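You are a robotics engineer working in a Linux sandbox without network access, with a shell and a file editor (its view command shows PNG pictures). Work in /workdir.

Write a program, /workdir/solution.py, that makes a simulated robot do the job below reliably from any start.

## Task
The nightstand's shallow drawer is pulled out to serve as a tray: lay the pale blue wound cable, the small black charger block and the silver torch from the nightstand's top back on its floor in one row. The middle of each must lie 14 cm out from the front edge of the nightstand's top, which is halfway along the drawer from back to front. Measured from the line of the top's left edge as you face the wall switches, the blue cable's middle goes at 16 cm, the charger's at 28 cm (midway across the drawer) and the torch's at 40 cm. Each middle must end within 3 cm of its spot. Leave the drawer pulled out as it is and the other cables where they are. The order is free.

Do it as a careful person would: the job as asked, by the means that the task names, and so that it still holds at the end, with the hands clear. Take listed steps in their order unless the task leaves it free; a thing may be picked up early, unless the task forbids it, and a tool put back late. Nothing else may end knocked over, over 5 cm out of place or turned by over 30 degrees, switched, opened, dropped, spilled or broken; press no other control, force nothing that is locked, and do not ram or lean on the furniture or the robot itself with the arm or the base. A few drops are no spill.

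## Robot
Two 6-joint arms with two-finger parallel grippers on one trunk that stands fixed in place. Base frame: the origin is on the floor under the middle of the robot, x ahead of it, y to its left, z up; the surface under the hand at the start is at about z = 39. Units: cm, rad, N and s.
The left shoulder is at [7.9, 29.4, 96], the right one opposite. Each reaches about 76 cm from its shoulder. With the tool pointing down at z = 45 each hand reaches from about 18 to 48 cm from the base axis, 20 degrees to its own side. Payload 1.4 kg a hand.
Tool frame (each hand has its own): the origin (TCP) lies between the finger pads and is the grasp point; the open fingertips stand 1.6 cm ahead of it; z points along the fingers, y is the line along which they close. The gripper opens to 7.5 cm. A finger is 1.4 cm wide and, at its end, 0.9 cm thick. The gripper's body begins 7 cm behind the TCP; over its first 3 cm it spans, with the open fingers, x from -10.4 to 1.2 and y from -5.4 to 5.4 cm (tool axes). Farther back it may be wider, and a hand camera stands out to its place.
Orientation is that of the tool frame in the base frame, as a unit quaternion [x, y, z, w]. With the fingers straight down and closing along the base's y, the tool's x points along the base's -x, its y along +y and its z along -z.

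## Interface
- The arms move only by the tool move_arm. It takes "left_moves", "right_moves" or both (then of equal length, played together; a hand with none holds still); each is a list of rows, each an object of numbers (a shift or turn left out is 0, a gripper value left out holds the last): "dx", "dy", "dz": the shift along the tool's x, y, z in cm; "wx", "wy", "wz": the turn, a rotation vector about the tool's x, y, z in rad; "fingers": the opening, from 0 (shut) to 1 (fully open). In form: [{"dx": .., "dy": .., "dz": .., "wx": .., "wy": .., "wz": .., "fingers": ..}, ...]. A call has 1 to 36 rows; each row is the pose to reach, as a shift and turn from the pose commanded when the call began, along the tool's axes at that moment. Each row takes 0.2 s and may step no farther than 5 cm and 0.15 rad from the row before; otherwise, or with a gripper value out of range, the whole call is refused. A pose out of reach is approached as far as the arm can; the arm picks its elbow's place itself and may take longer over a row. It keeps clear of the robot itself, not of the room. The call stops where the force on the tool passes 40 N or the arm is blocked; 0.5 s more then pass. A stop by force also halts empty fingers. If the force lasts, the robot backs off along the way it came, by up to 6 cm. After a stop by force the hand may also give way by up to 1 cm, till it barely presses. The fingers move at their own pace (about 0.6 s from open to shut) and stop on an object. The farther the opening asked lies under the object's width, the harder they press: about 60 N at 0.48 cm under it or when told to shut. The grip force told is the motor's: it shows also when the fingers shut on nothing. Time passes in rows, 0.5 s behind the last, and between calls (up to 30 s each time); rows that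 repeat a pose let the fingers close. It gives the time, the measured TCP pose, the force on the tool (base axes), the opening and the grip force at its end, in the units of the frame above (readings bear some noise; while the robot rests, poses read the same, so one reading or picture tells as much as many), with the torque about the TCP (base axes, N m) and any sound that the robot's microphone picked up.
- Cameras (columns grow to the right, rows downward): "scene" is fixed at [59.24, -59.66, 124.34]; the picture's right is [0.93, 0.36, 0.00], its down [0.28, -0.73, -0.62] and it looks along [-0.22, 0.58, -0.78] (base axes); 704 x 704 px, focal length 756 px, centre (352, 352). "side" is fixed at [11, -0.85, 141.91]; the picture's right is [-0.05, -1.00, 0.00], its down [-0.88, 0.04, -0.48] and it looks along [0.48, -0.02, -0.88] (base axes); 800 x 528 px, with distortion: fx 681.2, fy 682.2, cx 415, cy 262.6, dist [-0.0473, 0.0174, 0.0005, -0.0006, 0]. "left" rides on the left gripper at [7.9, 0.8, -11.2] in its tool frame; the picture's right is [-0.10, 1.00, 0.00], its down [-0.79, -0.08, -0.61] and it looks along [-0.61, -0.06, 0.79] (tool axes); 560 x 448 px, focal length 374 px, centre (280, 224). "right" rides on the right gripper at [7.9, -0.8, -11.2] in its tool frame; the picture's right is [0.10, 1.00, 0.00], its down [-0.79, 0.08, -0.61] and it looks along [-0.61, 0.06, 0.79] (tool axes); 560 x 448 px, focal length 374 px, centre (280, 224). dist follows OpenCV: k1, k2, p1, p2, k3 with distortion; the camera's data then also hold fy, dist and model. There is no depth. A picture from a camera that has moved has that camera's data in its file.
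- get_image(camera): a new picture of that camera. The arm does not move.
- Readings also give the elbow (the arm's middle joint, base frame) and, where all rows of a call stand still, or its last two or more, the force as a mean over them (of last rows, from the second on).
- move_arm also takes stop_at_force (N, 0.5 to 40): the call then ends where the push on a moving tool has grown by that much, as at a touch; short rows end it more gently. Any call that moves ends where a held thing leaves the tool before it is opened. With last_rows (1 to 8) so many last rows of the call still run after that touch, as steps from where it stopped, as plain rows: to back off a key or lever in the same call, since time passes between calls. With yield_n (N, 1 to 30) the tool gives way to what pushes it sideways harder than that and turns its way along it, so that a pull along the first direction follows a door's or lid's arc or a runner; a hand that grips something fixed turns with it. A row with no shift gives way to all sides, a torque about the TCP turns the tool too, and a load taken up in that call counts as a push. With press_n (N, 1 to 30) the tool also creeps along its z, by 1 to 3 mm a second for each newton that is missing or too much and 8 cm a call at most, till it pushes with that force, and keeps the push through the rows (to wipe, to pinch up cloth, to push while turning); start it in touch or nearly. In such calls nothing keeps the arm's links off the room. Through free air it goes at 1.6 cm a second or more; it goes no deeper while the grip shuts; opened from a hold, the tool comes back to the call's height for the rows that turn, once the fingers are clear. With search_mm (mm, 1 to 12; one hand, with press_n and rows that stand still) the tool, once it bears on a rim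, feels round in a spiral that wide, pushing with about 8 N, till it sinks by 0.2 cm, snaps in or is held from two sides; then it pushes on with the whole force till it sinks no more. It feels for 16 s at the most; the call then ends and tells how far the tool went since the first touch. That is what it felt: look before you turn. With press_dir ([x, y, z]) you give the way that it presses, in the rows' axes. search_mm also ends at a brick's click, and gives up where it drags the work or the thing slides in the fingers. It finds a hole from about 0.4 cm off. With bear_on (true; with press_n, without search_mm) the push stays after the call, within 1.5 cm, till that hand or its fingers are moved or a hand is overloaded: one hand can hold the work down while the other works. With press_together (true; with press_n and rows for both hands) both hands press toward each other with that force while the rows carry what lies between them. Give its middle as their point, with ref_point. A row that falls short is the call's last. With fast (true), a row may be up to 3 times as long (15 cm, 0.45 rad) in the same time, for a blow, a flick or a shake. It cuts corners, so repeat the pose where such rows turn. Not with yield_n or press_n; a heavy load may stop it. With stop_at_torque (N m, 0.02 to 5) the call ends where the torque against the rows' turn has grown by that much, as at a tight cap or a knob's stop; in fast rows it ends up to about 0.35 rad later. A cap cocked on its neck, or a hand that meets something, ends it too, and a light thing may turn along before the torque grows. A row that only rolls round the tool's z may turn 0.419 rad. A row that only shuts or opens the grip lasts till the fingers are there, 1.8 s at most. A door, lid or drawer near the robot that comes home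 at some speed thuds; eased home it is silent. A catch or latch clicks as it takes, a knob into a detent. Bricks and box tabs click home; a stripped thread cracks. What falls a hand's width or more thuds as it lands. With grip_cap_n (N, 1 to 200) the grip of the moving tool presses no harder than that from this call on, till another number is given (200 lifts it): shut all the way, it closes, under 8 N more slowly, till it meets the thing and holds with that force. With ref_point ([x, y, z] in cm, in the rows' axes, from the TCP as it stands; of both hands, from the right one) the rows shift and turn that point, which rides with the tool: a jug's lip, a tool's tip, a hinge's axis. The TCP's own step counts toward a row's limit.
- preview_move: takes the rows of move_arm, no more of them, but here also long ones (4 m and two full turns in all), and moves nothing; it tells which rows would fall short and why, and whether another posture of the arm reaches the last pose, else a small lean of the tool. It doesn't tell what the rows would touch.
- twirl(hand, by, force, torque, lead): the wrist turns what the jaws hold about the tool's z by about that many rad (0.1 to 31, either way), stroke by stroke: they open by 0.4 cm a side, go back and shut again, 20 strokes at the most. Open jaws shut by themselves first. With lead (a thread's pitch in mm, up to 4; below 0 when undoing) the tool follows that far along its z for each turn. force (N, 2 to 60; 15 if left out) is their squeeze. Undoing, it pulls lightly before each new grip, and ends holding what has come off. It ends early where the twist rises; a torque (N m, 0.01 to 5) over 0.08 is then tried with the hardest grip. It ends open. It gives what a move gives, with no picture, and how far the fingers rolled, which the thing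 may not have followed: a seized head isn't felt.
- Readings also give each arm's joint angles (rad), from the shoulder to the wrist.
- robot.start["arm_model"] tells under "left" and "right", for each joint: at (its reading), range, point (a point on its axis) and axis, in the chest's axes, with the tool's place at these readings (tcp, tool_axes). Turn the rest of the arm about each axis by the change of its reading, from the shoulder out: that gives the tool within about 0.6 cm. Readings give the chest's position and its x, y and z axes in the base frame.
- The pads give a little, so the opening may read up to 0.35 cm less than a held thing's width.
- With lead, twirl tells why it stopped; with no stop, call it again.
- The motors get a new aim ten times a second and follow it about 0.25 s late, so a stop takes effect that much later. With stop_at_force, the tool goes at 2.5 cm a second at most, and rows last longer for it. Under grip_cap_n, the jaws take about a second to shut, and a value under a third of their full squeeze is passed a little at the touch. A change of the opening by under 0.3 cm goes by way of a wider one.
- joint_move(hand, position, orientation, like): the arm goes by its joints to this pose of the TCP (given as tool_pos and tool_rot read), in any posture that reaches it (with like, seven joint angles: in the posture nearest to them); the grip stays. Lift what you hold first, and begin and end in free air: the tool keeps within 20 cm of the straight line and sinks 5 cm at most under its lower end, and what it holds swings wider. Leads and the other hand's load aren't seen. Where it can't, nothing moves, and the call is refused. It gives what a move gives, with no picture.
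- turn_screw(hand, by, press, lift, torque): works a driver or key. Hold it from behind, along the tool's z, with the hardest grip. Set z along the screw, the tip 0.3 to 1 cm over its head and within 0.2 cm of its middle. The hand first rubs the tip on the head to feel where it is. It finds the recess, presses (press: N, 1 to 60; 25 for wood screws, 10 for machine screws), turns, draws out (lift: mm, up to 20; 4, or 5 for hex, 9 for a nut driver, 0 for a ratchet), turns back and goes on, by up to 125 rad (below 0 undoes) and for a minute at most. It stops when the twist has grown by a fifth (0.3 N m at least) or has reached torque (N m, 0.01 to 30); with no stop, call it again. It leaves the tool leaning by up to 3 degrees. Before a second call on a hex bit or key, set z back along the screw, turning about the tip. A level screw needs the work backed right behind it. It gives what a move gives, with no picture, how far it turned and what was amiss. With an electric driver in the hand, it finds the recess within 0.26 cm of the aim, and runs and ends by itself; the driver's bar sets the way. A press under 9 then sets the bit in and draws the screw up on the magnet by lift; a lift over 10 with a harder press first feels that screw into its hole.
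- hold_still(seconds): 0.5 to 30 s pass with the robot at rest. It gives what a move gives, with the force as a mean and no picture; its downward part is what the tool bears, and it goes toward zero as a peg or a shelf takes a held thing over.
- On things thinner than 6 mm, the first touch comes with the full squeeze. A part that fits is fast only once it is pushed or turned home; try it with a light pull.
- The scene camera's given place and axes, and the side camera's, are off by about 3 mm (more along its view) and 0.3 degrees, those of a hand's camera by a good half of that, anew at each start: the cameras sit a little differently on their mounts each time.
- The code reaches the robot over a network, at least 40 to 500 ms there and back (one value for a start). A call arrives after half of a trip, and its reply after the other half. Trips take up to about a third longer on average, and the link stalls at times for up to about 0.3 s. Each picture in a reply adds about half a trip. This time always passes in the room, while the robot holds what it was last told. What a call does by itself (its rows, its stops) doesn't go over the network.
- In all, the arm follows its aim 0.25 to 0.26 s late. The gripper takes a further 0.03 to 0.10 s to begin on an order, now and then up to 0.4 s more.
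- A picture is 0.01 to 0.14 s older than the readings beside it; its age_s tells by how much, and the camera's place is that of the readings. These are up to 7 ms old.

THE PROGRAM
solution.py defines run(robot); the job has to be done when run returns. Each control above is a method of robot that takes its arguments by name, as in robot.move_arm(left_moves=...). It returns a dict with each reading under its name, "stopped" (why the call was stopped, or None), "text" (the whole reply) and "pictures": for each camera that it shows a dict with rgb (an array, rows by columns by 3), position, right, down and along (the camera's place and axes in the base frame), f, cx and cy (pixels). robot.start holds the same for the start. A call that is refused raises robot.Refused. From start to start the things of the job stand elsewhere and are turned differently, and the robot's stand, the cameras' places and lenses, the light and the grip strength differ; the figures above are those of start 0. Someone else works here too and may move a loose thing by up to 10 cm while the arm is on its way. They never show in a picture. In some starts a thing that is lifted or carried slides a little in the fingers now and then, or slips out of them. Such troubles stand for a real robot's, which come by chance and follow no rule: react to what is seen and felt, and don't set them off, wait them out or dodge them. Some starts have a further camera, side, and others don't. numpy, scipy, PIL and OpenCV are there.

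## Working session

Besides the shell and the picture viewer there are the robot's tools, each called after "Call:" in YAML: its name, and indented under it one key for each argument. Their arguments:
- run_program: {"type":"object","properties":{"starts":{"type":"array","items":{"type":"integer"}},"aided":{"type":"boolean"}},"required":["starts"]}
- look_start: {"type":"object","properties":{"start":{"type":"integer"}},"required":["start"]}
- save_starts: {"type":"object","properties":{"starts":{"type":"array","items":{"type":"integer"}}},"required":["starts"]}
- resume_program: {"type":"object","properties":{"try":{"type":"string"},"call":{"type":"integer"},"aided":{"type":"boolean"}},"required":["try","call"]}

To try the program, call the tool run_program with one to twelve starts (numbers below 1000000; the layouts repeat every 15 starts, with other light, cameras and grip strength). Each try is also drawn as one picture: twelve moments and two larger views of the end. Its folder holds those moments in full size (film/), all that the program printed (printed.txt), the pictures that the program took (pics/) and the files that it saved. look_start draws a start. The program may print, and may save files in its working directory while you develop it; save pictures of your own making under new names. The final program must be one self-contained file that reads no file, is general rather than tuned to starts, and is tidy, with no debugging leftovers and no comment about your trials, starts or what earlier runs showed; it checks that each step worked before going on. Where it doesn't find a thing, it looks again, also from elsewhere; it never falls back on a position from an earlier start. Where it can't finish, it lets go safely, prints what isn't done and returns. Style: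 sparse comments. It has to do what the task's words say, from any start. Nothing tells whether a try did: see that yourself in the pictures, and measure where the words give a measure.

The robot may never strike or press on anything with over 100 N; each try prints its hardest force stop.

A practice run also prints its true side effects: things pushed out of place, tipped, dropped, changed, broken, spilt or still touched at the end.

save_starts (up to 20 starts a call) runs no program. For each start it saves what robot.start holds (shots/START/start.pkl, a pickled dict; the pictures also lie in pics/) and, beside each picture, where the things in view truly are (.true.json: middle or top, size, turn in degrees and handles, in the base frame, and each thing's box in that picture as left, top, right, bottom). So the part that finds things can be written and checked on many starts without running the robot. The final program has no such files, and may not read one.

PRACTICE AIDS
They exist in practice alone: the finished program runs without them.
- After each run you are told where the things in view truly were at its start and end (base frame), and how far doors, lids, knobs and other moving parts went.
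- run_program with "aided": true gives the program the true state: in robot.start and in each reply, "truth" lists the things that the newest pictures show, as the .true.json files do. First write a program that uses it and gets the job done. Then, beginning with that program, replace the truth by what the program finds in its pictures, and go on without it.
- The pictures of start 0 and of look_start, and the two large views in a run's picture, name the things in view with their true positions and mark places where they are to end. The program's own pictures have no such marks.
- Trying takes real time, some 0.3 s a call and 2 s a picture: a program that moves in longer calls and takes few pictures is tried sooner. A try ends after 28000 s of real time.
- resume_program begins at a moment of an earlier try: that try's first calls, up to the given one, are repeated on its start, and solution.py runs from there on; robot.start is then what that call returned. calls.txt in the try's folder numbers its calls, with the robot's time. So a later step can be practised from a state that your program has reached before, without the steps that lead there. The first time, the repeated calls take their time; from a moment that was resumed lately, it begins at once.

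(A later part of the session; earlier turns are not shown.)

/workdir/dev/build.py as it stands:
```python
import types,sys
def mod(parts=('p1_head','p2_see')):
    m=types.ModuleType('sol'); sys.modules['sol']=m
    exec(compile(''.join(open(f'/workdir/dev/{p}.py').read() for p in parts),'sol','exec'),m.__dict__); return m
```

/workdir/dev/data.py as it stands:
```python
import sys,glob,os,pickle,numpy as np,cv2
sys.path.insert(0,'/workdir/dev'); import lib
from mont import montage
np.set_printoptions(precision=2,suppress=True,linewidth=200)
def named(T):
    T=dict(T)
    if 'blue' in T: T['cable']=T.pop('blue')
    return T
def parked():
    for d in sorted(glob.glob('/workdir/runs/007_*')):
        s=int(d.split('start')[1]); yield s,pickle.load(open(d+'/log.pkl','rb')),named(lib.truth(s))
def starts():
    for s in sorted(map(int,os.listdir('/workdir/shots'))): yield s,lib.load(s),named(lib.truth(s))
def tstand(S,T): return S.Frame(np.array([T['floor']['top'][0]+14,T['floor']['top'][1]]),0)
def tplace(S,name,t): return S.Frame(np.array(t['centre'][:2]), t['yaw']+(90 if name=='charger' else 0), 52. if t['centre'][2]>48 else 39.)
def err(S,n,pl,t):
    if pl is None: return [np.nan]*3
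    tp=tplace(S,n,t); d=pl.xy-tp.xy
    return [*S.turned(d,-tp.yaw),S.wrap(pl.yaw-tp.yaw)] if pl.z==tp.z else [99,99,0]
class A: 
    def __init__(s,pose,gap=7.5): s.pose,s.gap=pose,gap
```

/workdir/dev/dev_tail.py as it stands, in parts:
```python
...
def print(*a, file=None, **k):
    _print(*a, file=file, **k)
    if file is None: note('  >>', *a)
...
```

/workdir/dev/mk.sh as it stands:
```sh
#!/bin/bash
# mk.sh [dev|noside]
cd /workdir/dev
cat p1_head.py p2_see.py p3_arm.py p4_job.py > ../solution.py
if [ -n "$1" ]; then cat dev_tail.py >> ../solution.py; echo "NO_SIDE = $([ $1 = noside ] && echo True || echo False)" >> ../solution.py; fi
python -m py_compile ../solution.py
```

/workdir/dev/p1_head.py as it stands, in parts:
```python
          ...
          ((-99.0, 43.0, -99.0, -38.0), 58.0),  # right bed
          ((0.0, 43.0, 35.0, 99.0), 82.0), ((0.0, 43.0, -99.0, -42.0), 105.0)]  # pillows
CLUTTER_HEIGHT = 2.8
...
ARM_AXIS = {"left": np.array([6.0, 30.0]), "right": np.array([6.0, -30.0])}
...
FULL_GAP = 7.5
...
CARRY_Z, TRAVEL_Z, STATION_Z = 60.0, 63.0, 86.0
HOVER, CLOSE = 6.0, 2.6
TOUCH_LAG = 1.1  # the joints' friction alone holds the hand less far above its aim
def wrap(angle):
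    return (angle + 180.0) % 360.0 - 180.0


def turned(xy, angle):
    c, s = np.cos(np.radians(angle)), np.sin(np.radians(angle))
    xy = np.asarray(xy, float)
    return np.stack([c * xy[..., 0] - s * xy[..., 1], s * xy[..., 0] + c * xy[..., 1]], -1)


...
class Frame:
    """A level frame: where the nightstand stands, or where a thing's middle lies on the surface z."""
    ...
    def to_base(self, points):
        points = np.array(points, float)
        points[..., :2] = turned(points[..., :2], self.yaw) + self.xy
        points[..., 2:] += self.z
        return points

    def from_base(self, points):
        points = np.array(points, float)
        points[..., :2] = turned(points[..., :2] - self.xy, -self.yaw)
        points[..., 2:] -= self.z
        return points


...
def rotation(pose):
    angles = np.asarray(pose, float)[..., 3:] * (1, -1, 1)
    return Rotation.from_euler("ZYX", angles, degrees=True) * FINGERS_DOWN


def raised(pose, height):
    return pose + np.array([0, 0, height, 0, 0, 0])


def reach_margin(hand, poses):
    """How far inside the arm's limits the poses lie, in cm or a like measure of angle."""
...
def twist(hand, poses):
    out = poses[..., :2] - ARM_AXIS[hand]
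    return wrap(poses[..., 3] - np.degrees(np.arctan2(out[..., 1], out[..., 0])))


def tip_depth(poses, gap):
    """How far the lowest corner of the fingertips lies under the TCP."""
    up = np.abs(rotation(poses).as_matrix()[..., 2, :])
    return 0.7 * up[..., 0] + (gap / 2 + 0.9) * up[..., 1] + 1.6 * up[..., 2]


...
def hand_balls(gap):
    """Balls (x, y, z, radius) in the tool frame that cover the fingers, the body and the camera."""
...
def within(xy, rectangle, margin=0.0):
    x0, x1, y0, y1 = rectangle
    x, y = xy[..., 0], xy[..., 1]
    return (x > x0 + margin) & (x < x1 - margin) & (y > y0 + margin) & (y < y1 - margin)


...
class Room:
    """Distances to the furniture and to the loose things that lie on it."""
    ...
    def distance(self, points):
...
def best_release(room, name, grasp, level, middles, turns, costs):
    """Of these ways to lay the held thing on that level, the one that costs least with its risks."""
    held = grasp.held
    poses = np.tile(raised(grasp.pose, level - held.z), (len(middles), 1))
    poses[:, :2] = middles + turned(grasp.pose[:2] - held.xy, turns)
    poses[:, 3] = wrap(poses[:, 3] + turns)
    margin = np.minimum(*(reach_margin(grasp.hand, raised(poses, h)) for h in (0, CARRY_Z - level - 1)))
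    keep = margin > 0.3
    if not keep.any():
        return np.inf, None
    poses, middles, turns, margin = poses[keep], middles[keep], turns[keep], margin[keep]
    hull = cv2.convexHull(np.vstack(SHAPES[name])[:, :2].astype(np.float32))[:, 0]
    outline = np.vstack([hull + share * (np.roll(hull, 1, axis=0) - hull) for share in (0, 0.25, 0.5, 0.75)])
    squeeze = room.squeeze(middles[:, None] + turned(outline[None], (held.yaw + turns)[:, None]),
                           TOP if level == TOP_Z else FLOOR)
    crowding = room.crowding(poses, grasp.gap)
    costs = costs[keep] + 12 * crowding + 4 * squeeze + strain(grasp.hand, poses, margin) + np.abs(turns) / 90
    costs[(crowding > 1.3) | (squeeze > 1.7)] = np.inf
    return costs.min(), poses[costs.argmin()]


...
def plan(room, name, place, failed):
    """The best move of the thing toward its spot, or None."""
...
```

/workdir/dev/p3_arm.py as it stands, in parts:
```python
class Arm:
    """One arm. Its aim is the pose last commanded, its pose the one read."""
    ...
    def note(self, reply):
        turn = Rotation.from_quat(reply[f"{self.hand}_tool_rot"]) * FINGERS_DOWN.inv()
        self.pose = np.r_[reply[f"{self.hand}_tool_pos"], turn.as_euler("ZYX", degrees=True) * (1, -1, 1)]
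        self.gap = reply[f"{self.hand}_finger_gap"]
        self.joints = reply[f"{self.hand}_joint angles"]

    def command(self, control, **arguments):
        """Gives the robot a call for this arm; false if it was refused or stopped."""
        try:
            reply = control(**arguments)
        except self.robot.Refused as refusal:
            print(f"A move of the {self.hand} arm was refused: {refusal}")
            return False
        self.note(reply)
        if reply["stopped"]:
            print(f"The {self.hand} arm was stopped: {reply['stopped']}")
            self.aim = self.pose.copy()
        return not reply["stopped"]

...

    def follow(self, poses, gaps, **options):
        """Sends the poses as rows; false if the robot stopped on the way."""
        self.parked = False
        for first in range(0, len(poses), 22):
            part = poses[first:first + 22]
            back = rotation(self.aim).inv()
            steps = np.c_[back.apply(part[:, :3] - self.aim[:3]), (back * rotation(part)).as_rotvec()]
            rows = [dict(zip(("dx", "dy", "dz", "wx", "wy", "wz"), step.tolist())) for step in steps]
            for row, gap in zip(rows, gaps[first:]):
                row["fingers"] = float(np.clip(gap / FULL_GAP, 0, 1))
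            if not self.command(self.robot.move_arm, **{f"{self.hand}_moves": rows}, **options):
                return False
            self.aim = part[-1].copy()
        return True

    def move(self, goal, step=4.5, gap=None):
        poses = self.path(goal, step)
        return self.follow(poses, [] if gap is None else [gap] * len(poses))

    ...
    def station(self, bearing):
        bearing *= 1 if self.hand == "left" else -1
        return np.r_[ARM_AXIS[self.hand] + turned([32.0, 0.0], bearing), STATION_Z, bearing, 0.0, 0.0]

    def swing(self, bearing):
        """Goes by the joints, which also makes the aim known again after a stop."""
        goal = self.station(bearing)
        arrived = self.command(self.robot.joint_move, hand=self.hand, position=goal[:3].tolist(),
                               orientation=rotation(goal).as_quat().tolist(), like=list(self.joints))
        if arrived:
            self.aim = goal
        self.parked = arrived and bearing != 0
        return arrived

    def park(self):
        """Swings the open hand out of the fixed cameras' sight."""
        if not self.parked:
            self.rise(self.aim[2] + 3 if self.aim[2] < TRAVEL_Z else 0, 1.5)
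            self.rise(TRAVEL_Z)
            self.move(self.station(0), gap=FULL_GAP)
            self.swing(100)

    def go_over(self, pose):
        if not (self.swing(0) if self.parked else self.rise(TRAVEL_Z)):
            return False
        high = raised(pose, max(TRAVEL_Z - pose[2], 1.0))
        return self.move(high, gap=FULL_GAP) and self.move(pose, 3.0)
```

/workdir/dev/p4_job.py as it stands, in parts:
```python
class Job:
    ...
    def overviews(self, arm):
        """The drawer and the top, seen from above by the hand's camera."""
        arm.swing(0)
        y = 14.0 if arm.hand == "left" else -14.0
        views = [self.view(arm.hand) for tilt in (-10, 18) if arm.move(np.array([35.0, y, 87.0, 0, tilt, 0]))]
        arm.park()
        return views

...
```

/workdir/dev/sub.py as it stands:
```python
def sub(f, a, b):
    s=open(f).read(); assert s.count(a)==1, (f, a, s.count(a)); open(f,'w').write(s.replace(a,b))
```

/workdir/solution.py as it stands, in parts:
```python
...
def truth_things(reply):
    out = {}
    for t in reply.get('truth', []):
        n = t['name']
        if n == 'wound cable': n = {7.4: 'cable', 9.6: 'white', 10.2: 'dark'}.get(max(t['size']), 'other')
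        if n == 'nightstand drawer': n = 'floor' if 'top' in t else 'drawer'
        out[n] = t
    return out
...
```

```bash
cd /workdir/dev; python - <<'E'
from sub import sub
sub('p1_head.py', '''((0.0, 43.0, 35.0, 99.0), 82.0), ((0.0''', '''((-2.0, 43.0, 34.0, 99.0), 90.0), ((0.0''')
sub('p1_head.py', '''def tip_depth(''', '''def between(hand, start, goal, shares):
    """Poses at these shares of the way, which swings round the arm's axis."""
    ends = []
    for pose in (start, goal):
        x, y = pose[:2] - ARM_AXIS[hand]
        ends.append(np.r_[np.hypot(x, y), np.degrees(np.arctan2(y, x)), pose[2], twist(hand, pose), pose[4:]])
    poses = ends[0] + np.outer(shares, ends[1] - ends[0])
    poses[:, 3] += poses[:, 1]
    poses[:, :2] = ARM_AXIS[hand] + turned(poses[:, :1] * (1, 0), poses[:, 1])
    return poses


def tip_depth(''')
sub('p1_head.py', '''    return costs.min(), poses[costs.argmin()]
''', '''    for i in np.argsort(costs)[:min(np.isfinite(costs).sum(), 60)]:
        way = between(grasp.hand, grasp.pose, poses[i], np.linspace(0.1, 0.9, 9))
        way[:, 2] = CARRY_Z
        if reach_margin(grasp.hand, way).min() > 0:
            return costs[i], poses[i]
    return np.inf, None
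''')
s=open('p3_arm.py').read()
a=s.index('    def command('); b=s.index('    def follow(')
s=s[:a]+'''    def command(self, control, goal, **arguments):
        """Gives the robot a call that takes this arm to the goal; false if it did not get there."""
        try:
            reply = control(**arguments)
        except self.robot.Refused as refusal:
            print(f"A move of the {self.hand} arm was refused: {refusal}")
            return False
        self.note(reply)
        short = "out of reach" in reply["text"] and (np.abs(wrap(self.pose - goal)) > (1, 1, 1.5, 3, 3, 3)).any()
        if reply["stopped"] or short:
            print(f"The {self.hand} arm was stopped: {reply['stopped'] or 'out of reach'}")
            self.aim = self.pose.copy()
            return False
        self.aim = goal.copy()
        return True

    def path(self, goal, step):
        """Poses from the aim to the goal, eased at both ends."""
        for count in itertools.count(2):
            t = np.linspace(0, 1, count + 1)
            poses = between(self.hand, self.aim, goal, t - 0.6 * np.sin(2 * np.pi * t) / (2 * np.pi))
            turns = (rotation(poses[:-1]).inv() * rotation(poses[1:])).magnitude()
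            if np.linalg.norm(np.diff(poses[:, :3], axis=0), axis=1).max() <= step and turns.max() <= 0.11:
                return poses[1:]

'''+s[b:]
open('p3_arm.py','w').write(s)
sub('p3_arm.py', '''self.command(self.robot.move_arm, **{f"{self.hand}_moves": rows}, **options):
                return False
            self.aim = part[-1].copy()
''', '''self.command(self.robot.move_arm, part[-1], **{f"{self.hand}_moves": rows}, **options):
                return False
''')
sub('p3_arm.py', '''self.command(self.robot.joint_move, hand=self.hand, position=goal[:3].tolist(),
                               orientation=rotation(goal).as_quat().tolist(), like=list(self.joints))
        if arrived:
            self.aim = goal
        self.parked = arrived and bearing != 0
''', '''self.command(self.robot.joint_move, goal, hand=self.hand, position=goal[:3].tolist(),
                               orientation=rotation(goal).as_quat().tolist(), like=list(self.joints))
        self.parked = arrived and bearing == ASIDE
''')
sub('p3_arm.py', 'self.move(self.station(0), gap=FULL_GAP)\n            self.swing(100)', 'self.move(self.station(AHEAD), gap=FULL_GAP)\n            self.swing(ASIDE)')
sub('p3_arm.py', 'self.swing(0) if', 'self.swing(AHEAD) if')
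sub('p4_job.py', 'arm.swing(0)', 'arm.swing(AHEAD)')
sub('p1_head.py', 'HOVER, CLOSE =', "AHEAD, ASIDE = -20, 100  # bearings from the arm's axis, outward: over the drawer, and out of the cameras' sight\nHOVER, CLOSE =")
E
cat > tclear.py <<'E'
# clearance and reach along all travel paths, all layouts + random places
from data import *
import build; S=build.mod(('p1_head','p2_see','p3_arm'))
rng=np.random.default_rng(1); W={}
def clear(room,poses):
    b=S.hand_balls(7.5); b=np.vstack([b,(-4.4,0,-24,5)])
    c=np.einsum("nij,kj->nki",S.rotation(poses).as_matrix(),b[:,:3])+poses[:,None,:3]
    return (room.distance(c)-b[:,3]).min()
rows=[]
for k in range(int(sys.argv[1])):
    st=S.Frame(np.array([rng.choice([47,52,57]),rng.choice([-5,0,5])],float),0); room=S.Room(st,S.within(S.MAP,(40,41,0,1)))
    n=['cable','torch','charger'][k%3]
    pl=S.Frame(st.to_base([rng.uniform(3,18),rng.uniform(-24,24)]),rng.uniform(-180,180) if n!='torch' else rng.uniform(-40,40),52.)
    m=S.plan(room,n,pl,[])
    if not m: print('none',n,st.xy,st.from_base(pl.xy),round(pl.yaw)); continue
    h=m.grasp.hand; a=type('A',(),{'hand':h})(); home=S.Arm.station(a,S.AHEAD); t=np.linspace(0,1,21)
    hi=S.raised(m.grasp.pose,S.HOVER); hi=S.raised(hi,max(S.TRAVEL_Z-hi[2],1))
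    g=m.grasp.pose.copy(); r=m.release.copy(); g[2]=r[2]=S.CARRY_Z; r2=r.copy(); r2[2]=S.TRAVEL_Z
    ways=[S.between(h,home,hi,t),S.between(h,g,r,t),S.between(h,r2,home,t)]
    row=[clear(room,w) for w in ways]+[S.reach_margin(h,w).min() for w in ways]; rows.append(row)
    if min(row[:3])<2.0 or min(row[3:])<0: print(n,h,st.xy,st.from_base(pl.xy),m.grasp.pose[3:],m.release[3].round(),np.round(row,1))
print(np.min(rows,0),np.median(rows,0),len(rows))
E
time python tclear.py 150
```

```text
none cable [57. -5.] [14.83 -9.45] -17
none cable [57.  5.] [13.87  1.98] -80
none torch [57. -5.] [17.55  0.77] -31
none charger [52.  0.] [14.65  5.42] 150
none charger [57.  5.] [ 17.46 -16.77] -6
none cable [57.  5.] [  6.65 -11.67] -154
none cable [57.  0.] [14.78 -9.84] 97
none charger [57. -5.] [ 15.7  -18.03] 84
none cable [57. -5.] [17.82 12.4 ] -50
torch left [52. -5.] [ 7.55 23.95] [-19.03  20.     7.  ] -79.0 [3.6 1.5 8.9 5.1 4.5 6. ]
none charger [52.  0.] [14.61  1.4 ] 40
none charger [57. -5.] [ 13.76 -10.74] -132
none charger [57.  5.] [12.76  5.11] -168
none charger [52.  0.] [16.12 -3.9 ] -150
none cable [57. -5.] [11.25  2.76] 0
none cable [57. -5.] [ 14.68 -10.66] 149
none charger [57.  0.] [12.35 -0.07] -167
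none torch [57. -5.] [17.49  9.18] 27
none charger [57.  0.] [17.17 15.  ] 173
none charger [52.  0.] [17.81 -4.51] -72
none charger [57.  5.] [13.9  17.67] -162
none cable [57.  5.] [14.   -4.42] -5
none cable [57.  5.] [16.53 10.32] 63
[2.56 1.54 7.16 2.25 0.68 0.68] [ 9.47  6.53 14.27  4.45  3.59  6.02] 128
real	2m28.662s
user	2m25.492s
sys	0m3.287s
```

```bash
cd /workdir/dev; sed -n 55,86p ../runs/030_start30/calls.txt | cut -d' ' -f1,2,4 | tr '\n' ';'
```

```text
55 90.1 move_arm;56 91.2 move_arm;57 92.3 move_arm;58 93.4 move_arm;59 94.5 move_arm;60 95.6 move_arm;61 96.7 move_arm;62 97.8 move_arm;63 102.3 move_arm;64 103.8 move_arm;65 105.3 move_arm;66 106.4 move_arm;67 107.5 move_arm;68 108.6 move_arm;69 109.7 move_arm;70 110.7 move_arm;71 111.8 move_arm;72 113.0 move_arm;73 114.1 move_arm;74 115.2 move_arm;75 116.2 move_arm;76 117.3 move_arm;77 118.5 move_arm;78 119.6 move_arm;79 120.7 move_arm;80 123.0 move_arm;81 124.0 move_arm;82 125.2 move_arm;83 128.4 move_arm;84 130.4 joint_move;85 130.7 get_image;86 131.0 get_image;
```

```bash
cd /workdir/dev; cat > exp4_tail.py <<'E'

def run(robot):
    arm = Arm(robot, 'left'); ims = []
    def pic():
        r = robot.get_image(camera='left'); t = truth_things(r).get('cable'); print(r['time'], round(r['left_finger_gap'], 2), r['left_finger_force'], t and (t['centre'], t['yaw']))
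        ims.append(r['pictures']['left']['rgb'][20:320, 150:450])
    pic()
    robot.hold_still(seconds=3); pic()
    arm.follow(arm.path(raised(arm.aim, 1.5), 1.5), []); pic()
    arm.follow(arm.path(raised(arm.aim, 1.5), 1.5), []); pic()
    cv2.imwrite('close.png', (255 * (np.hstack(ims)[..., ::-1] / 255) ** .7).astype(np.uint8))
E
./mk.sh dev; cat exp4_tail.py >> ../solution.py
```

```text
(no output)
```

Call:
resume_program:
  try: "030_start30"
  call: 64
  aided: true

```text
start 30: the program crashed; ended at 104 s after 1 calls; force stops 0; side effects: pillow was pushed out of place; picture: runs/033_start30/film.png
truly, at the start (base frame, cm): charger middle [51.7, 2.0, 53.1], turned -90.0 degrees; nightstand drawer top [33.0, -5.0, 39.0], turned -90.0 degrees; torch middle [64.0, -24.7, 54.2], turned 0.0 degrees; wound cable middle [53.5, 9.7, 52.9], turned -86.0 degrees; small plug middle [56.8, -4.6, 52.3], turned 123.0 degrees; wound cable middle [55.4, -12.1, 53.4], turned -139.0 degrees; nightstand drawer middle [35.0, -5.0, 41.9], slid to 30.0 (shut 0.0, open 30.0); wound cable middle [41.8, -22.9, 40.1], turned -90.0 degrees
truly, at the end (base frame, cm): charger middle [51.7, 2.0, 53.1], turned -90.0 degrees; nightstand drawer top [33.0, -5.0, 39.0], turned -90.0 degrees; torch middle [64.0, -24.7, 54.2], turned 0.0 degrees; wound cable middle [49.6, 14.3, 52.9], turned -134.0 degrees; small plug middle [56.8, -4.6, 52.3], turned 123.0 degrees; nightstand drawer middle [35.0, -5.0, 41.9], slid to 30.0 (shut 0.0, open 30.0); wound cable middle [55.4, -12.1, 53.4], turned -139.0 degrees; handset cord middle [7.2, -68.3, 55.9]; charging cable middle [75.0, -2.1, 52.3]; wide plug middle [68.3, -18.2, 52.4], turned -171.0 degrees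; star key middle [27.3, -68.4, 58.5], slid to -0.0 (shut 0.0, open 0.2); zero key middle [27.3, -70.6, 58.5], slid to -0.0 (shut 0.0, open 0.2); hash key middle [27.3, -72.8, 58.5], slid to -0.0 (shut 0.0, open 0.2); handset middle [31.4, -62.7, 60.6], turned -90.0 degrees; wound cable middle [41.8, -22.9, 40.1], turned -90.0 degrees; seven key middle [29.7, -68.4, 58.5], slid to -0.0 (shut 0.0, open 0.2)
truly, parts that move: nightstand drawer slides from 0 (shut) to 300 (open) mm: 300 at the start, 300 to 300 on the way, 300 at the end; star key slides from 0 (shut) to 2 (open) mm: -0 at the start, -0 to -0 on the way, -0 at the end; zero key slides from 0 (shut) to 2 (open) mm: -0 at the start, -0 to -0 on the way, -0 at the end; hash key slides from 0 (shut) to 2 (open) mm: -0 at the start, -0 to -0 on the way, -0 at the end; seven key slides from 0 (shut) to 2 (open) mm: -0 at the start, -0 to -0 on the way, -0 at the end; do not disturb switch turns from -4 (shut) to 4 (open) degrees: -4.5 at the start, -4.5 to -4.5 on the way, -4.5 at the end; eight key slides from 0 (shut) to 2 (open) mm: -0 at the start, -0 to -0 on the way, -0 at the end; nine key slides from 0 (shut) to 2 (open) mm: -0 at the start, -0 to -0 on the way, -0 at the end
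Traceback (most recent call last):
  File "solution.py", line 969, in run
    pic()
    ~~~^^
  File "solution.py", line 967, in pic
    r = robot.get_image(camera='left'); t = truth_things(r).get('cable'); print(r['time'], round(r['left_finger_gap'], 2), r['left_finger_force'], t and (t['centre'], t['yaw']))
                                                                                ~^^^^^^^^
KeyError: 'time'
```

```bash
cd /workdir/dev; cat mk.sh; wc -l p1_head.py p2_see.py p3_arm.py p4_job.py; cat p1_head.py
```

```text
#!/bin/bash
# mk.sh [dev|noside]
cd /workdir/dev
cat p1_head.py p2_see.py p3_arm.py p4_job.py > ../solution.py
if [ -n "$1" ]; then cat dev_tail.py >> ../solution.py; echo "NO_SIDE = $([ $1 = noside ] && echo True || echo False)" >> ../solution.py; fi
python -m py_compile ../solution.py
  360 p1_head.py
  260 p2_see.py
  142 p3_arm.py
  143 p4_job.py
  905 total
"""Lays the blue cable, the charger and the torch in a row in the nightstand's open drawer."""
import itertools
from dataclasses import dataclass

import cv2
import numpy as np
from scipy import ndimage, optimize
from scipy.spatial.transform import Rotation

# Lengths are in cm, angles in degrees.
# Nightstand frame: origin under the middle of the top's front edge, x to the wall, y to the left.
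TOP_Z, FLOOR_Z = 52.0, 39.0
TOP = (0.0, 43.0, -28.0, 28.0)
FLOOR = (-28.2, 0.0, -23.55, 23.55)
PANEL = (-30.0, -28.2, -25.3, 25.3)
LEFT_SIDE = (-28.2, 0.0, 23.55, 25.0)
RIGHT_SIDE = (-28.2, 0.0, -25.0, -23.55)
PANEL_Z, SIDE_Z = 49.6, 48.2
SOLIDS = [(TOP, TOP_Z), (FLOOR, FLOOR_Z), (PANEL, PANEL_Z), (LEFT_SIDE, SIDE_Z), (RIGHT_SIDE, SIDE_Z),
          ((43.0, 99.0, -99.0, 99.0), 199.0),   # wall
          ((-99.0, 43.0, 31.0, 99.0), 59.0),    # left bed
          ((-99.0, 43.0, -99.0, -38.0), 58.0),  # right bed
          ((-2.0, 43.0, 34.0, 99.0), 90.0), ((0.0, 43.0, -99.0, -42.0), 105.0)]  # pillows
CLUTTER_HEIGHT = 2.8

ROW_OUT = 14.0
FROM_LEFT = {"torch": 40.0, "cable": 16.0, "charger": 28.0}
GOOD_ENOUGH, SURELY_WITHIN = 1.7, 2.5  # of the 3 cm allowed, the rest is left for errors of sight
ROUNDS = 20
THINNEST_GRIP, THICKEST_GRIP = 1.9, 6.5

HANDS = ("left", "right")
ARM_AXIS = {"left": np.array([6.0, 30.0]), "right": np.array([6.0, -30.0])}
SHOULDER_OUT, SHOULDER_Z = 2.0, 96.0
SHOULDER_STOP = 1.99  # rad; the sagging arm meets its stop before the reading does
UPPER_ARM, FOREARM, WRIST_LINK = 26.4, 25.23, 7.4
WRIST_IN_TOOL = np.array([-4.4, 0.0, -16.63])
FULL_GAP = 7.5
PAD_AHEAD = 0.4  # the wedge-shaped fingers bear this far ahead of the TCP
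FINGERS_DOWN = Rotation.from_quat([0, 1, 0, 0])
MAX_TILT = 52
CARRY_Z, TRAVEL_Z, STATION_Z = 60.0, 63.0, 86.0
AHEAD, ASIDE = -20, 100  # bearings from the arm's axis, outward: over the drawer, and out of the cameras' sight
HOVER, CLOSE = 6.0, 2.6
TOUCH_LAG = 1.1  # the joints' friction alone holds the hand less far above its aim


def wrap(angle):
    return (angle + 180.0) % 360.0 - 180.0


def turned(xy, angle):
    c, s = np.cos(np.radians(angle)), np.sin(np.radians(angle))
    xy = np.asarray(xy, float)
    return np.stack([c * xy[..., 0] - s * xy[..., 1], s * xy[..., 0] + c * xy[..., 1]], -1)


@dataclass
class Frame:
    """A level frame: where the nightstand stands, or where a thing's middle lies on the surface z."""
    xy: np.ndarray
    yaw: float
    z: float = 0.0

    def to_base(self, points):
        points = np.array(points, float)
        points[..., :2] = turned(points[..., :2], self.yaw) + self.xy
        points[..., 2:] += self.z
        return points

    def from_base(self, points):
        points = np.array(points, float)
        points[..., :2] = turned(points[..., :2] - self.xy, -self.yaw)
        points[..., 2:] -= self.z
        return points


def block(x0, x1, y0, y1, z0, z1):
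    return np.array(list(itertools.product((x0, x1), (y0, y1), (z0, z1))), float)


def drum(*sections):
    """A round body along x, from (x, radius) sections that each rest on the surface."""
    a = np.radians(np.arange(0, 360, 30))
    return np.vstack([np.c_[np.full(len(a), x), r * np.cos(a), r + r * np.sin(a)] for x, r in sections])


def lump(x, y, rx, ry, z0, z1):
    a = np.radians(np.arange(0, 360, 36))
    rings = ((0.7, z0), (1.0, (z0 + z1) / 2), (0.7, z1))
    return np.vstack([np.c_[x + k * rx * np.cos(a), y + k * ry * np.sin(a), np.full(len(a), z)] for k, z in rings])


def chamfered(x0, x1, y0, y1, z0, z1, cut):
    return np.vstack([block(x0 + a, x1 - a, y0 + b, y1 - b, z0 + c, z1 - c) for a, b, c in cut * (1 - np.eye(3))])


# Convex parts of each thing, about its middle, with x along its length.
SHAPES = {
    "torch": [drum((-8.35, 1.6), (2.3, 1.75)), drum((2.3, 1.75), (4.3, 2.15), (8.35, 2.2))],
    "cable": [lump(-1.9, 0.9, 1.7, 1.75, 0.0, 2.1), lump(2.1, 1.0, 1.75, 1.65, 0.0, 2.1),
              lump(0.0, 0.9, 1.2, 1.2, 0.0, 2.2), block(-3.6, -2.4, -2.15, 0.15, 1.2, 1.9),
              np.vstack([block(0.1, 0.6, -1.35, -0.25, 0.1, 0.8), block(2.9, 3.4, -2.35, -1.15, 0.1, 0.7)])],
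    "charger": [chamfered(-2.9, 1.3, -1.8, 1.8, 0.0, 2.3, 0.25)],
}
# Ways to hold each thing: the point gripped, the hand's turn from the thing's x, the width there, a cost.
GRIPS = {
    "torch": [((x, 0.0), turn, 3.4 + abs(turn) / 25, cost + (turn / 7) ** 2) for turn in (-15, 0, 15)
              for x, cost in ((-1.5, 1), (-2.5, 0), (-3.5, 1.2), (-4.5, 3), (-6, 4), (-7, 6), (-7.6, 12),
                              (-8.2, 20), (-8.8, 30))],
    "cable": [((-0.5 - turn / 38, 0.4), turn, 4.2 + abs(turn) / 24, (turn / 18) ** 2) for turn in range(-45, 46, 9)]
    + [((x, 0.2), 0, 5.0, 12.0) for x in (-1.8, 1.8)],
    "charger": [((-0.8, 0.0), turn, 3.6 + abs(turn) / 22, (turn / 10) ** 2) for turn in range(-30, 31, 10)]
    + [((-2.2, 0.0), 0, 3.6, 9.0), ((0.0, 0.0), 90, 5.8, 10.0)],
}
LEANS = {"torch": range(-21, 22, 7), "cable": range(-8, 9, 4), "charger": range(-8, 9, 4)}
DIP = {"torch": 0, "cable": 4, "charger": 0}  # a lean that keeps a finger from riding over the cable's low plug
SQUEEZE = {"torch": 200, "cable": 20, "charger": 200}  # N
LONGEST_LEVER = 5.0  # gripped farther from its middle, a thing is drawn nearer instead of lifted


# A tool pose is (x, y, z, heading, tilt, lean): fingers down, then leaned about the heading,
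# tilted toward it, and closing across it.
def rotation(pose):
    angles = np.asarray(pose, float)[..., 3:] * (1, -1, 1)
    return Rotation.from_euler("ZYX", angles, degrees=True) * FINGERS_DOWN


def raised(pose, height):
    return pose + np.array([0, 0, height, 0, 0, 0])


def reach_margin(hand, poses):
    """How far inside the arm's limits the poses lie, in cm or a like measure of angle."""
    axes = rotation(poses).as_matrix()
    wrist = poses[:, :3] + axes @ WRIST_IN_TOOL
    out = wrist[:, :2] - ARM_AXIS[hand]
    radius = np.linalg.norm(out, axis=1)
    out = np.c_[out / radius[:, None], np.zeros(len(poses))]
    across = np.cross([0, 0, 1], out)
    pitch = np.arctan2(axes[:, 2, 2], (axes[:, :, 2] * out).sum(1))
    link = out * np.cos(pitch)[:, None] + np.outer(np.sin(pitch), [0, 0, 1])
    roll = np.arccos(np.clip((np.cross(across, link) * axes[:, :, 0]).sum(1), -1, 1))
    r = radius - SHOULDER_OUT - WRIST_LINK * np.cos(pitch)
    z = wrist[:, 2] - SHOULDER_Z - WRIST_LINK * np.sin(pitch)
    span, slope = np.hypot(r, z), np.arctan2(z, r)
    upper = slope + np.arccos(np.clip((UPPER_ARM**2 + span**2 - FOREARM**2) / (2 * UPPER_ARM * span), -1, 1))
    fore = slope - np.arccos(np.clip((FOREARM**2 + span**2 - UPPER_ARM**2) / (2 * FOREARM * span), -1, 1))
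    bend = fore - pitch
    return np.min([51.3 - span, 15 * (upper + 0.46), 10 * (2.05 - roll),
                   10 * (1.77 - bend), 10 * (bend + 1.29)], axis=0)


def reachable(hand, pose):
    """The pose, tilted or drawn in as little as brings it within reach."""
    inward = ARM_AXIS[hand] - pose[:2]
    inward /= np.linalg.norm(inward)
    changes = sorted(itertools.product(np.arange(0, 5, 0.25), range(-8, 9, 2)), key=lambda c: 8 * c[0] + abs(c[1]))
    poses = pose + np.array([(*inward * draw, 0, 0, tilt, 0) for draw, tilt in changes])
    return poses[np.argmax((reach_margin(hand, poses) > 0) & (poses[:, 4] <= MAX_TILT))]


def twist(hand, poses):
    out = poses[..., :2] - ARM_AXIS[hand]
    return wrap(poses[..., 3] - np.degrees(np.arctan2(out[..., 1], out[..., 0])))


def between(hand, start, goal, shares):
    """Poses at these shares of the way, which swings round the arm's axis."""
    ends = []
    for pose in (start, goal):
        x, y = pose[:2] - ARM_AXIS[hand]
        ends.append(np.r_[np.hypot(x, y), np.degrees(np.arctan2(y, x)), pose[2], twist(hand, pose), pose[4:]])
    poses = ends[0] + np.outer(shares, ends[1] - ends[0])
    poses[:, 3] += poses[:, 1]
    poses[:, :2] = ARM_AXIS[hand] + turned(poses[:, :1] * (1, 0), poses[:, 1])
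    return poses


def tip_depth(poses, gap):
    """How far the lowest corner of the fingertips lies under the TCP."""
    up = np.abs(rotation(poses).as_matrix()[..., 2, :])
    return 0.7 * up[..., 0] + (gap / 2 + 0.9) * up[..., 1] + 1.6 * up[..., 2]


def strain(hand, poses, margin):
    return 3 * np.maximum(1.6 - margin, 0) + (twist(hand, poses) / 90) ** 2


def hand_balls(gap):
    """Balls (x, y, z, radius) in the tool frame that cover the fingers, the body and the camera."""
    finger = [(0.3, 0.45, 0.8, 0.5), (-0.6, 0.45, 0.6, 0.5), (0.2, 0.5, -1.0, 0.6), (-2.3, 0.5, -1.0, 0.6),
              (0.2, 0.7, -3.5, 0.8), (-4.6, 0.7, -3.2, 0.8), (-7.2, 0.8, -4.8, 0.8), (-9.7, 0.8, -5.6, 0.8)]
    balls = [(x, side * (gap / 2 + y), z, r) for x, y, z, r in finger for side in (1, -1)]
    balls += [(x, y, z, 1.0) for x in (0.3, -4.6, -9.5) for y in (-4.5, 0, 4.5) for z in (-7.8, -10)]
    balls += [(8.3, -0.8, -12, 1.7), (8.3, 0.8, -12, 1.7), (4.5, 0, -12.2, 1.2), (-4.4, 0, -16.6, 4.0)]
    return np.array(balls)


CELL = 0.25
MAP_X, MAP_Y = np.arange(-32, 45, CELL), np.arange(-30, 30, CELL)
MAP = np.stack(np.meshgrid(MAP_X, MAP_Y, indexing="ij"), -1)
ON_TOP = MAP[..., 0] > 0


def within(xy, rectangle, margin=0.0):
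    x0, x1, y0, y1 = rectangle
    x, y = xy[..., 0], xy[..., 1]
    return (x > x0 + margin) & (x < x1 - margin) & (y > y0 + margin) & (y < y1 - margin)


def cells(xy):
    return (np.clip(np.rint((xy[..., 0] - MAP_X[0]) / CELL).astype(int), 0, len(MAP_X) - 1),
            np.clip(np.rint((xy[..., 1] - MAP_Y[0]) / CELL).astype(int), 0, len(MAP_Y) - 1))


def spot(stand, name):
    return stand.to_base([-ROW_OUT, TOP[3] - FROM_LEFT[name]])


class Room:
    """Distances to the furniture and to the loose things that lie on it."""

    def __init__(self, stand, clutter):
        self.stand = stand
        self.to_clutter = ndimage.distance_transform_edt(~clutter) * CELL

    def distance(self, points):
        p = self.stand.from_base(points)
        x, y, z = p[..., 0], p[..., 1], p[..., 2]
        above = z - np.where(x > 0, TOP_Z, FLOOR_Z) - CLUTTER_HEIGHT
        nearest = np.hypot(self.to_clutter[cells(p)], np.maximum(above, 0))
        for (x0, x1, y0, y1), height in SOLIDS:
            gaps = np.stack([np.maximum(x0 - x, x - x1), np.maximum(y0 - y, y - y1), z - height])
            nearest = np.minimum(nearest, np.linalg.norm(np.maximum(gaps, 0), axis=0) + np.minimum(gaps.max(0), 0))
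        return nearest

    def crowding(self, poses, gap):
        """How much of the clearance that the hand's pose errors call for is missing."""
        balls = hand_balls(gap)
        centres = np.einsum("nij,kj->nki", rotation(poses).as_matrix(), balls[:, :3]) + poses[:, None, :3]
        centres[..., 2] += balls[:, 2] > 0  # the fingertips are meant to come down to the surface
        wanted = 0.6 + 0.11 * np.hypot(balls[:, 0], balls[:, 2])
        return np.maximum(wanted + balls[:, 3] - self.distance(centres), 0).max(1)

    def squeeze(self, outlines, ground):
        """How far outlines come within a finger's width of other things and the rim of their ground."""
        p = self.stand.from_base(outlines)
        x, y = p[..., 0], p[..., 1]
        free = np.min([self.to_clutter[cells(p)], x - ground[0], ground[1] - x, y - ground[2], ground[3] - y], axis=0)
        return np.maximum(2.0 - free.min(1), 0)


@dataclass
class Grasp:
    hand: str
    pose: np.ndarray
    gap: float
    held: Frame  # how the thing lies once the fingers have squared it
    cost: float


def grasps(room, name, place, failed):
    """Reachable ways to take the thing, best first; poses like those that failed come later."""
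    found = []
    waist = np.vstack(SHAPES[name])[:, 2].mean()
    slants = np.array(list(itertools.product(range(-16, MAX_TILT + 1, 4), LEANS[name])), float)
    for (point, turn, width, cost), flip, hand in itertools.product(GRIPS[name], (0, 180), HANDS):
        heading, squared = wrap(place.yaw + turn + flip), place.yaw + (turn if turn < 90 else 0)
        held = Frame(place.to_base(point) - turned(point, squared), squared, place.z)
        for gap in sorted({min(width + spare, FULL_GAP) for spare in (1.6, 2.4, 3.2)}):
            poses = np.c_[np.tile([*place.to_base(point), 0, heading], (len(slants), 1)), slants]
            heights = 0.25 + tip_depth(poses, gap)
            poses[:, 2] = place.z + heights
            ahead = PAD_AHEAD + (heights - waist) * np.tan(np.radians(poses[:, 4]))
            poses[:, :2] -= np.outer(ahead, turned((1, 0), heading))
            margin = np.minimum(reach_margin(hand, poses), reach_margin(hand, raised(poses, HOVER)))
            poses, margin = poses[margin > 0], margin[margin > 0]
            if not len(poses):
                continue
            crowding = room.crowding(poses, gap)
            lean = (poses[:, 5] - (-DIP[name] if flip else DIP[name])) / max(LEANS[name])
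            costs = (cost + (poses[:, 4] / 20) ** 2 + 10 * lean**2
                     + strain(hand, poses, margin) + 8 * crowding + 1.5 * (width + 3.2 - gap) ** 2)
            for pose in failed:
                costs += 6 * np.exp(-((wrap(poses - pose) / (2, 2, 2, 20, 8, 10)) ** 2).sum(1))
            found += [Grasp(hand, poses[i], gap, held, costs[i]) for i in np.argsort(costs)[:2] if crowding[i] < 1.3]
    return sorted(found, key=lambda grasp: grasp.cost)


def best_release(room, name, grasp, level, middles, turns, costs):
    """Of these ways to lay the held thing on that level, the one that costs least with its risks."""
    held = grasp.held
    poses = np.tile(raised(grasp.pose, level - held.z), (len(middles), 1))
    poses[:, :2] = middles + turned(grasp.pose[:2] - held.xy, turns)
    poses[:, 3] = wrap(poses[:, 3] + turns)
    margin = np.minimum(*(reach_margin(grasp.hand, raised(poses, h)) for h in (0, CARRY_Z - level - 1)))
    keep = margin > 0.3
    if not keep.any():
        return np.inf, None
    poses, middles, turns, margin = poses[keep], middles[keep], turns[keep], margin[keep]
    hull = cv2.convexHull(np.vstack(SHAPES[name])[:, :2].astype(np.float32))[:, 0]
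    outline = np.vstack([hull + share * (np.roll(hull, 1, axis=0) - hull) for share in (0, 0.25, 0.5, 0.75)])
    squeeze = room.squeeze(middles[:, None] + turned(outline[None], (held.yaw + turns)[:, None]),
                           TOP if level == TOP_Z else FLOOR)
    crowding = room.crowding(poses, grasp.gap)
    costs = costs[keep] + 12 * crowding + 4 * squeeze + strain(grasp.hand, poses, margin) + np.abs(turns) / 90
    costs[(crowding > 1.3) | (squeeze > 1.7)] = np.inf
    for i in np.argsort(costs)[:min(np.isfinite(costs).sum(), 60)]:
        way = between(grasp.hand, grasp.pose, poses[i], np.linspace(0.1, 0.9, 9))
        way[:, 2] = CARRY_Z
        if reach_margin(grasp.hand, way).min() > 0:
            return costs[i], poses[i]
    return np.inf, None


def into_drawer(room, name, grasp):
    """Lays the thing on its spot or else, to be taken up anew, as near as the hand has room."""
    steps = (0, 0.7, -0.7, 2, -2, 4, -4, 6, -6)
    options = np.array(list(itertools.product(steps, (*steps, 8, -8), range(-180, 180, 10))), float)
    off, turns = np.linalg.norm(options[:, :2], axis=1), options[:, 2]
    askew = np.sin(np.radians(grasp.held.yaw + turns - room.stand.yaw)) ** 2 * (name == "torch")
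    detour = (5 if grasp.held.z == TOP_Z else 12) + 0.3 * off + 0.8 * np.maximum(options[:, 0], 0) + askew
    costs = np.where(off < 1.2, 2 * off + 14 * askew, detour)
    return best_release(room, name, grasp, FLOOR_Z, spot(room.stand, name) + options[:, :2], turns, costs)


def drawn_nearer(room, name, grasp):
    """Draws the thing over the top toward its front edge."""
    options = np.array(list(itertools.product((4, 6, 8), range(-30, 31, 10))), float)
    middles = grasp.held.xy - turned(options[:, :1] * (1, 0), room.stand.yaw + options[:, 1])
    costs = 20 - options[:, 0] + (options[:, 1] / 20) ** 2
    return best_release(room, name, grasp, TOP_Z, middles, np.zeros(len(options)), costs)


@dataclass
class Move:
    name: str
    grasp: Grasp
    release: np.ndarray
    cost: float

    @property
    def final_yaw(self):
        return self.grasp.held.yaw + self.release[3] - self.grasp.pose[3]


def plan(room, name, place, failed):
    """The best move of the thing toward its spot, or None."""
    best, least = None, np.inf
    for grasp in grasps(room, name, place, failed)[:30]:
        liftable = np.linalg.norm(grasp.pose[:2] - grasp.held.xy) < LONGEST_LEVER
        if grasp.cost < least and (liftable or place.z == TOP_Z):
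            cost, release = (into_drawer if liftable else drawn_nearer)(room, name, grasp)
            if grasp.cost + cost < least:
                least = grasp.cost + cost
                best = Move(name, grasp, release, least)
    return best
```

```bash
cd /workdir/dev; cat p3_arm.py
```

```text
class Arm:
    """One arm. Its aim is the pose last commanded, its pose the one read."""

    def __init__(self, robot, hand):
        self.robot, self.hand = robot, hand
        self.note(robot.start)
        self.aim = self.pose.copy()
        self.parked = False

    def note(self, reply):
        turn = Rotation.from_quat(reply[f"{self.hand}_tool_rot"]) * FINGERS_DOWN.inv()
        self.pose = np.r_[reply[f"{self.hand}_tool_pos"], turn.as_euler("ZYX", degrees=True) * (1, -1, 1)]
        self.gap = reply[f"{self.hand}_finger_gap"]
        self.joints = reply[f"{self.hand}_joint angles"]

    def command(self, control, goal, **arguments):
        """Gives the robot a call that takes this arm to the goal; false if it did not get there."""
        try:
            reply = control(**arguments)
        except self.robot.Refused as refusal:
            print(f"A move of the {self.hand} arm was refused: {refusal}")
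            return False
        self.note(reply)
        short = "out of reach" in reply["text"] and (np.abs(wrap(self.pose - goal)) > (1, 1, 1.5, 3, 3, 3)).any()
        if reply["stopped"] or short:
            print(f"The {self.hand} arm was stopped: {reply['stopped'] or 'out of reach'}")
            self.aim = self.pose.copy()
            return False
        self.aim = goal.copy()
        return True

    def path(self, goal, step):
        """Poses from the aim to the goal, eased at both ends."""
        for count in itertools.count(2):
            t = np.linspace(0, 1, count + 1)
            poses = between(self.hand, self.aim, goal, t - 0.6 * np.sin(2 * np.pi * t) / (2 * np.pi))
            turns = (rotation(poses[:-1]).inv() * rotation(poses[1:])).magnitude()
            if np.linalg.norm(np.diff(poses[:, :3], axis=0), axis=1).max() <= step and turns.max() <= 0.11:
                return poses[1:]

    def follow(self, poses, gaps, **options):
        """Sends the poses as rows; false if the robot stopped on the way."""
        self.parked = False
        for first in range(0, len(poses), 22):
            part = poses[first:first + 22]
            back = rotation(self.aim).inv()
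            steps = np.c_[back.apply(part[:, :3] - self.aim[:3]), (back * rotation(part)).as_rotvec()]
            rows = [dict(zip(("dx", "dy", "dz", "wx", "wy", "wz"), step.tolist())) for step in steps]
            for row, gap in zip(rows, gaps[first:]):
                row["fingers"] = float(np.clip(gap / FULL_GAP, 0, 1))
            if not self.command(self.robot.move_arm, part[-1], **{f"{self.hand}_moves": rows}, **options):
                return False
        return True

    def move(self, goal, step=4.5, gap=None):
        poses = self.path(goal, step)
        return self.follow(poses, [] if gap is None else [gap] * len(poses))

    def touch_down(self, goal):
        """Comes down on the goal in small steps till the hand stops sinking, and eases off.

        Gives the height of the touch over the goal, or None if the arm was stopped.
        """
        height, sinking = self.pose[2] - goal[2], False
        while height > -1.3 and self.joints[1] < SHOULDER_STOP:
            step = 0.7 if height > 2.2 else 0.33
            target = raised(self.aim, -step)
            if height > 2.0:
                target[:2] += np.clip(0.7 * (goal[:2] - self.pose[:2]), -0.7, 0.7)
            if not self.move(target, 0.5):
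                return None
            sunk = height - (self.pose[2] - goal[2])
            height -= max(sunk, 0)
            if sunk < 0.4 * step and (sinking and height < 1.3 or self.pose[2] - self.aim[2] > TOUCH_LAG):
                break
            sinking = sinking or sunk > 0.6 * step
        self.rise(goal[2] + height + 0.1)
        return height

    def set_gap(self, gap, lift, **options):
        shares = np.minimum(np.arange(1, 9) / 6, 1)
        poses = np.array([raised(self.aim, lift * share) for share in shares])
        return self.follow(poses, self.gap + (gap - self.gap) * shares, **options)

    def shut(self, force):
        """Keeps the fingertips near the ground as they close; true if they have taken a proper hold."""
        lift = tip_depth(self.aim, THINNEST_GRIP) - tip_depth(self.aim, self.gap) - 0.3
        self.set_gap(0, lift, grip_cap_n=force)
        return THINNEST_GRIP < self.gap < THICKEST_GRIP

    def let_go(self, gap):
        """Takes the fingertips off the ground as they open."""
        self.set_gap(gap, 0.8)

    @property
    def holding(self):
        return self.gap > 0.5

    def rise(self, z, step=3.0):
        return self.aim[2] >= z or self.move(raised(self.aim, z - self.aim[2]), step)

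    def lift(self, z):
        """Lifts the load till it reads that height, a little at first; false if it gives way in the fingers."""
        gap = self.gap
        for height in (min(self.aim[2] + 3.5, z + 1), z + 1):
            if not self.rise(height, 1.5) or abs(self.gap - gap) > 0.3:
                return False
        return self.pose[2] > z - 0.3 or self.rise(self.aim[2] + z - self.pose[2], 1.5)

    def set_down(self, goal):
        """Takes the load over the goal at its present height and lowers it till it rests."""
        height = self.aim[2] - goal[2]
        return (self.move(raised(goal, height), 1.0 if height < CLOSE else 2.5)
                and self.move(raised(goal, min(height, CLOSE + 1)), 2.0) and self.touch_down(goal) is not None)

    def station(self, bearing):
        bearing *= 1 if self.hand == "left" else -1
        return np.r_[ARM_AXIS[self.hand] + turned([32.0, 0.0], bearing), STATION_Z, bearing, 0.0, 0.0]

    def swing(self, bearing):
        """Goes by the joints, which also makes the aim known again after a stop."""
        goal = self.station(bearing)
        arrived = self.command(self.robot.joint_move, goal, hand=self.hand, position=goal[:3].tolist(),
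                               orientation=rotation(goal).as_quat().tolist(), like=list(self.joints))
        self.parked = arrived and bearing == ASIDE
        return arrived

    def park(self):
        """Swings the open hand out of the fixed cameras' sight."""
        if not self.parked:
            self.rise(self.aim[2] + 3 if self.aim[2] < TRAVEL_Z else 0, 1.5)
            self.rise(TRAVEL_Z)
            self.move(self.station(AHEAD), gap=FULL_GAP)
            self.swing(ASIDE)

    def go_over(self, pose):
        if not (self.swing(AHEAD) if self.parked else self.rise(TRAVEL_Z)):
            return False
        high = raised(pose, max(TRAVEL_Z - pose[2], 1.0))
        return self.move(high, gap=FULL_GAP) and self.move(pose, 3.0)
```

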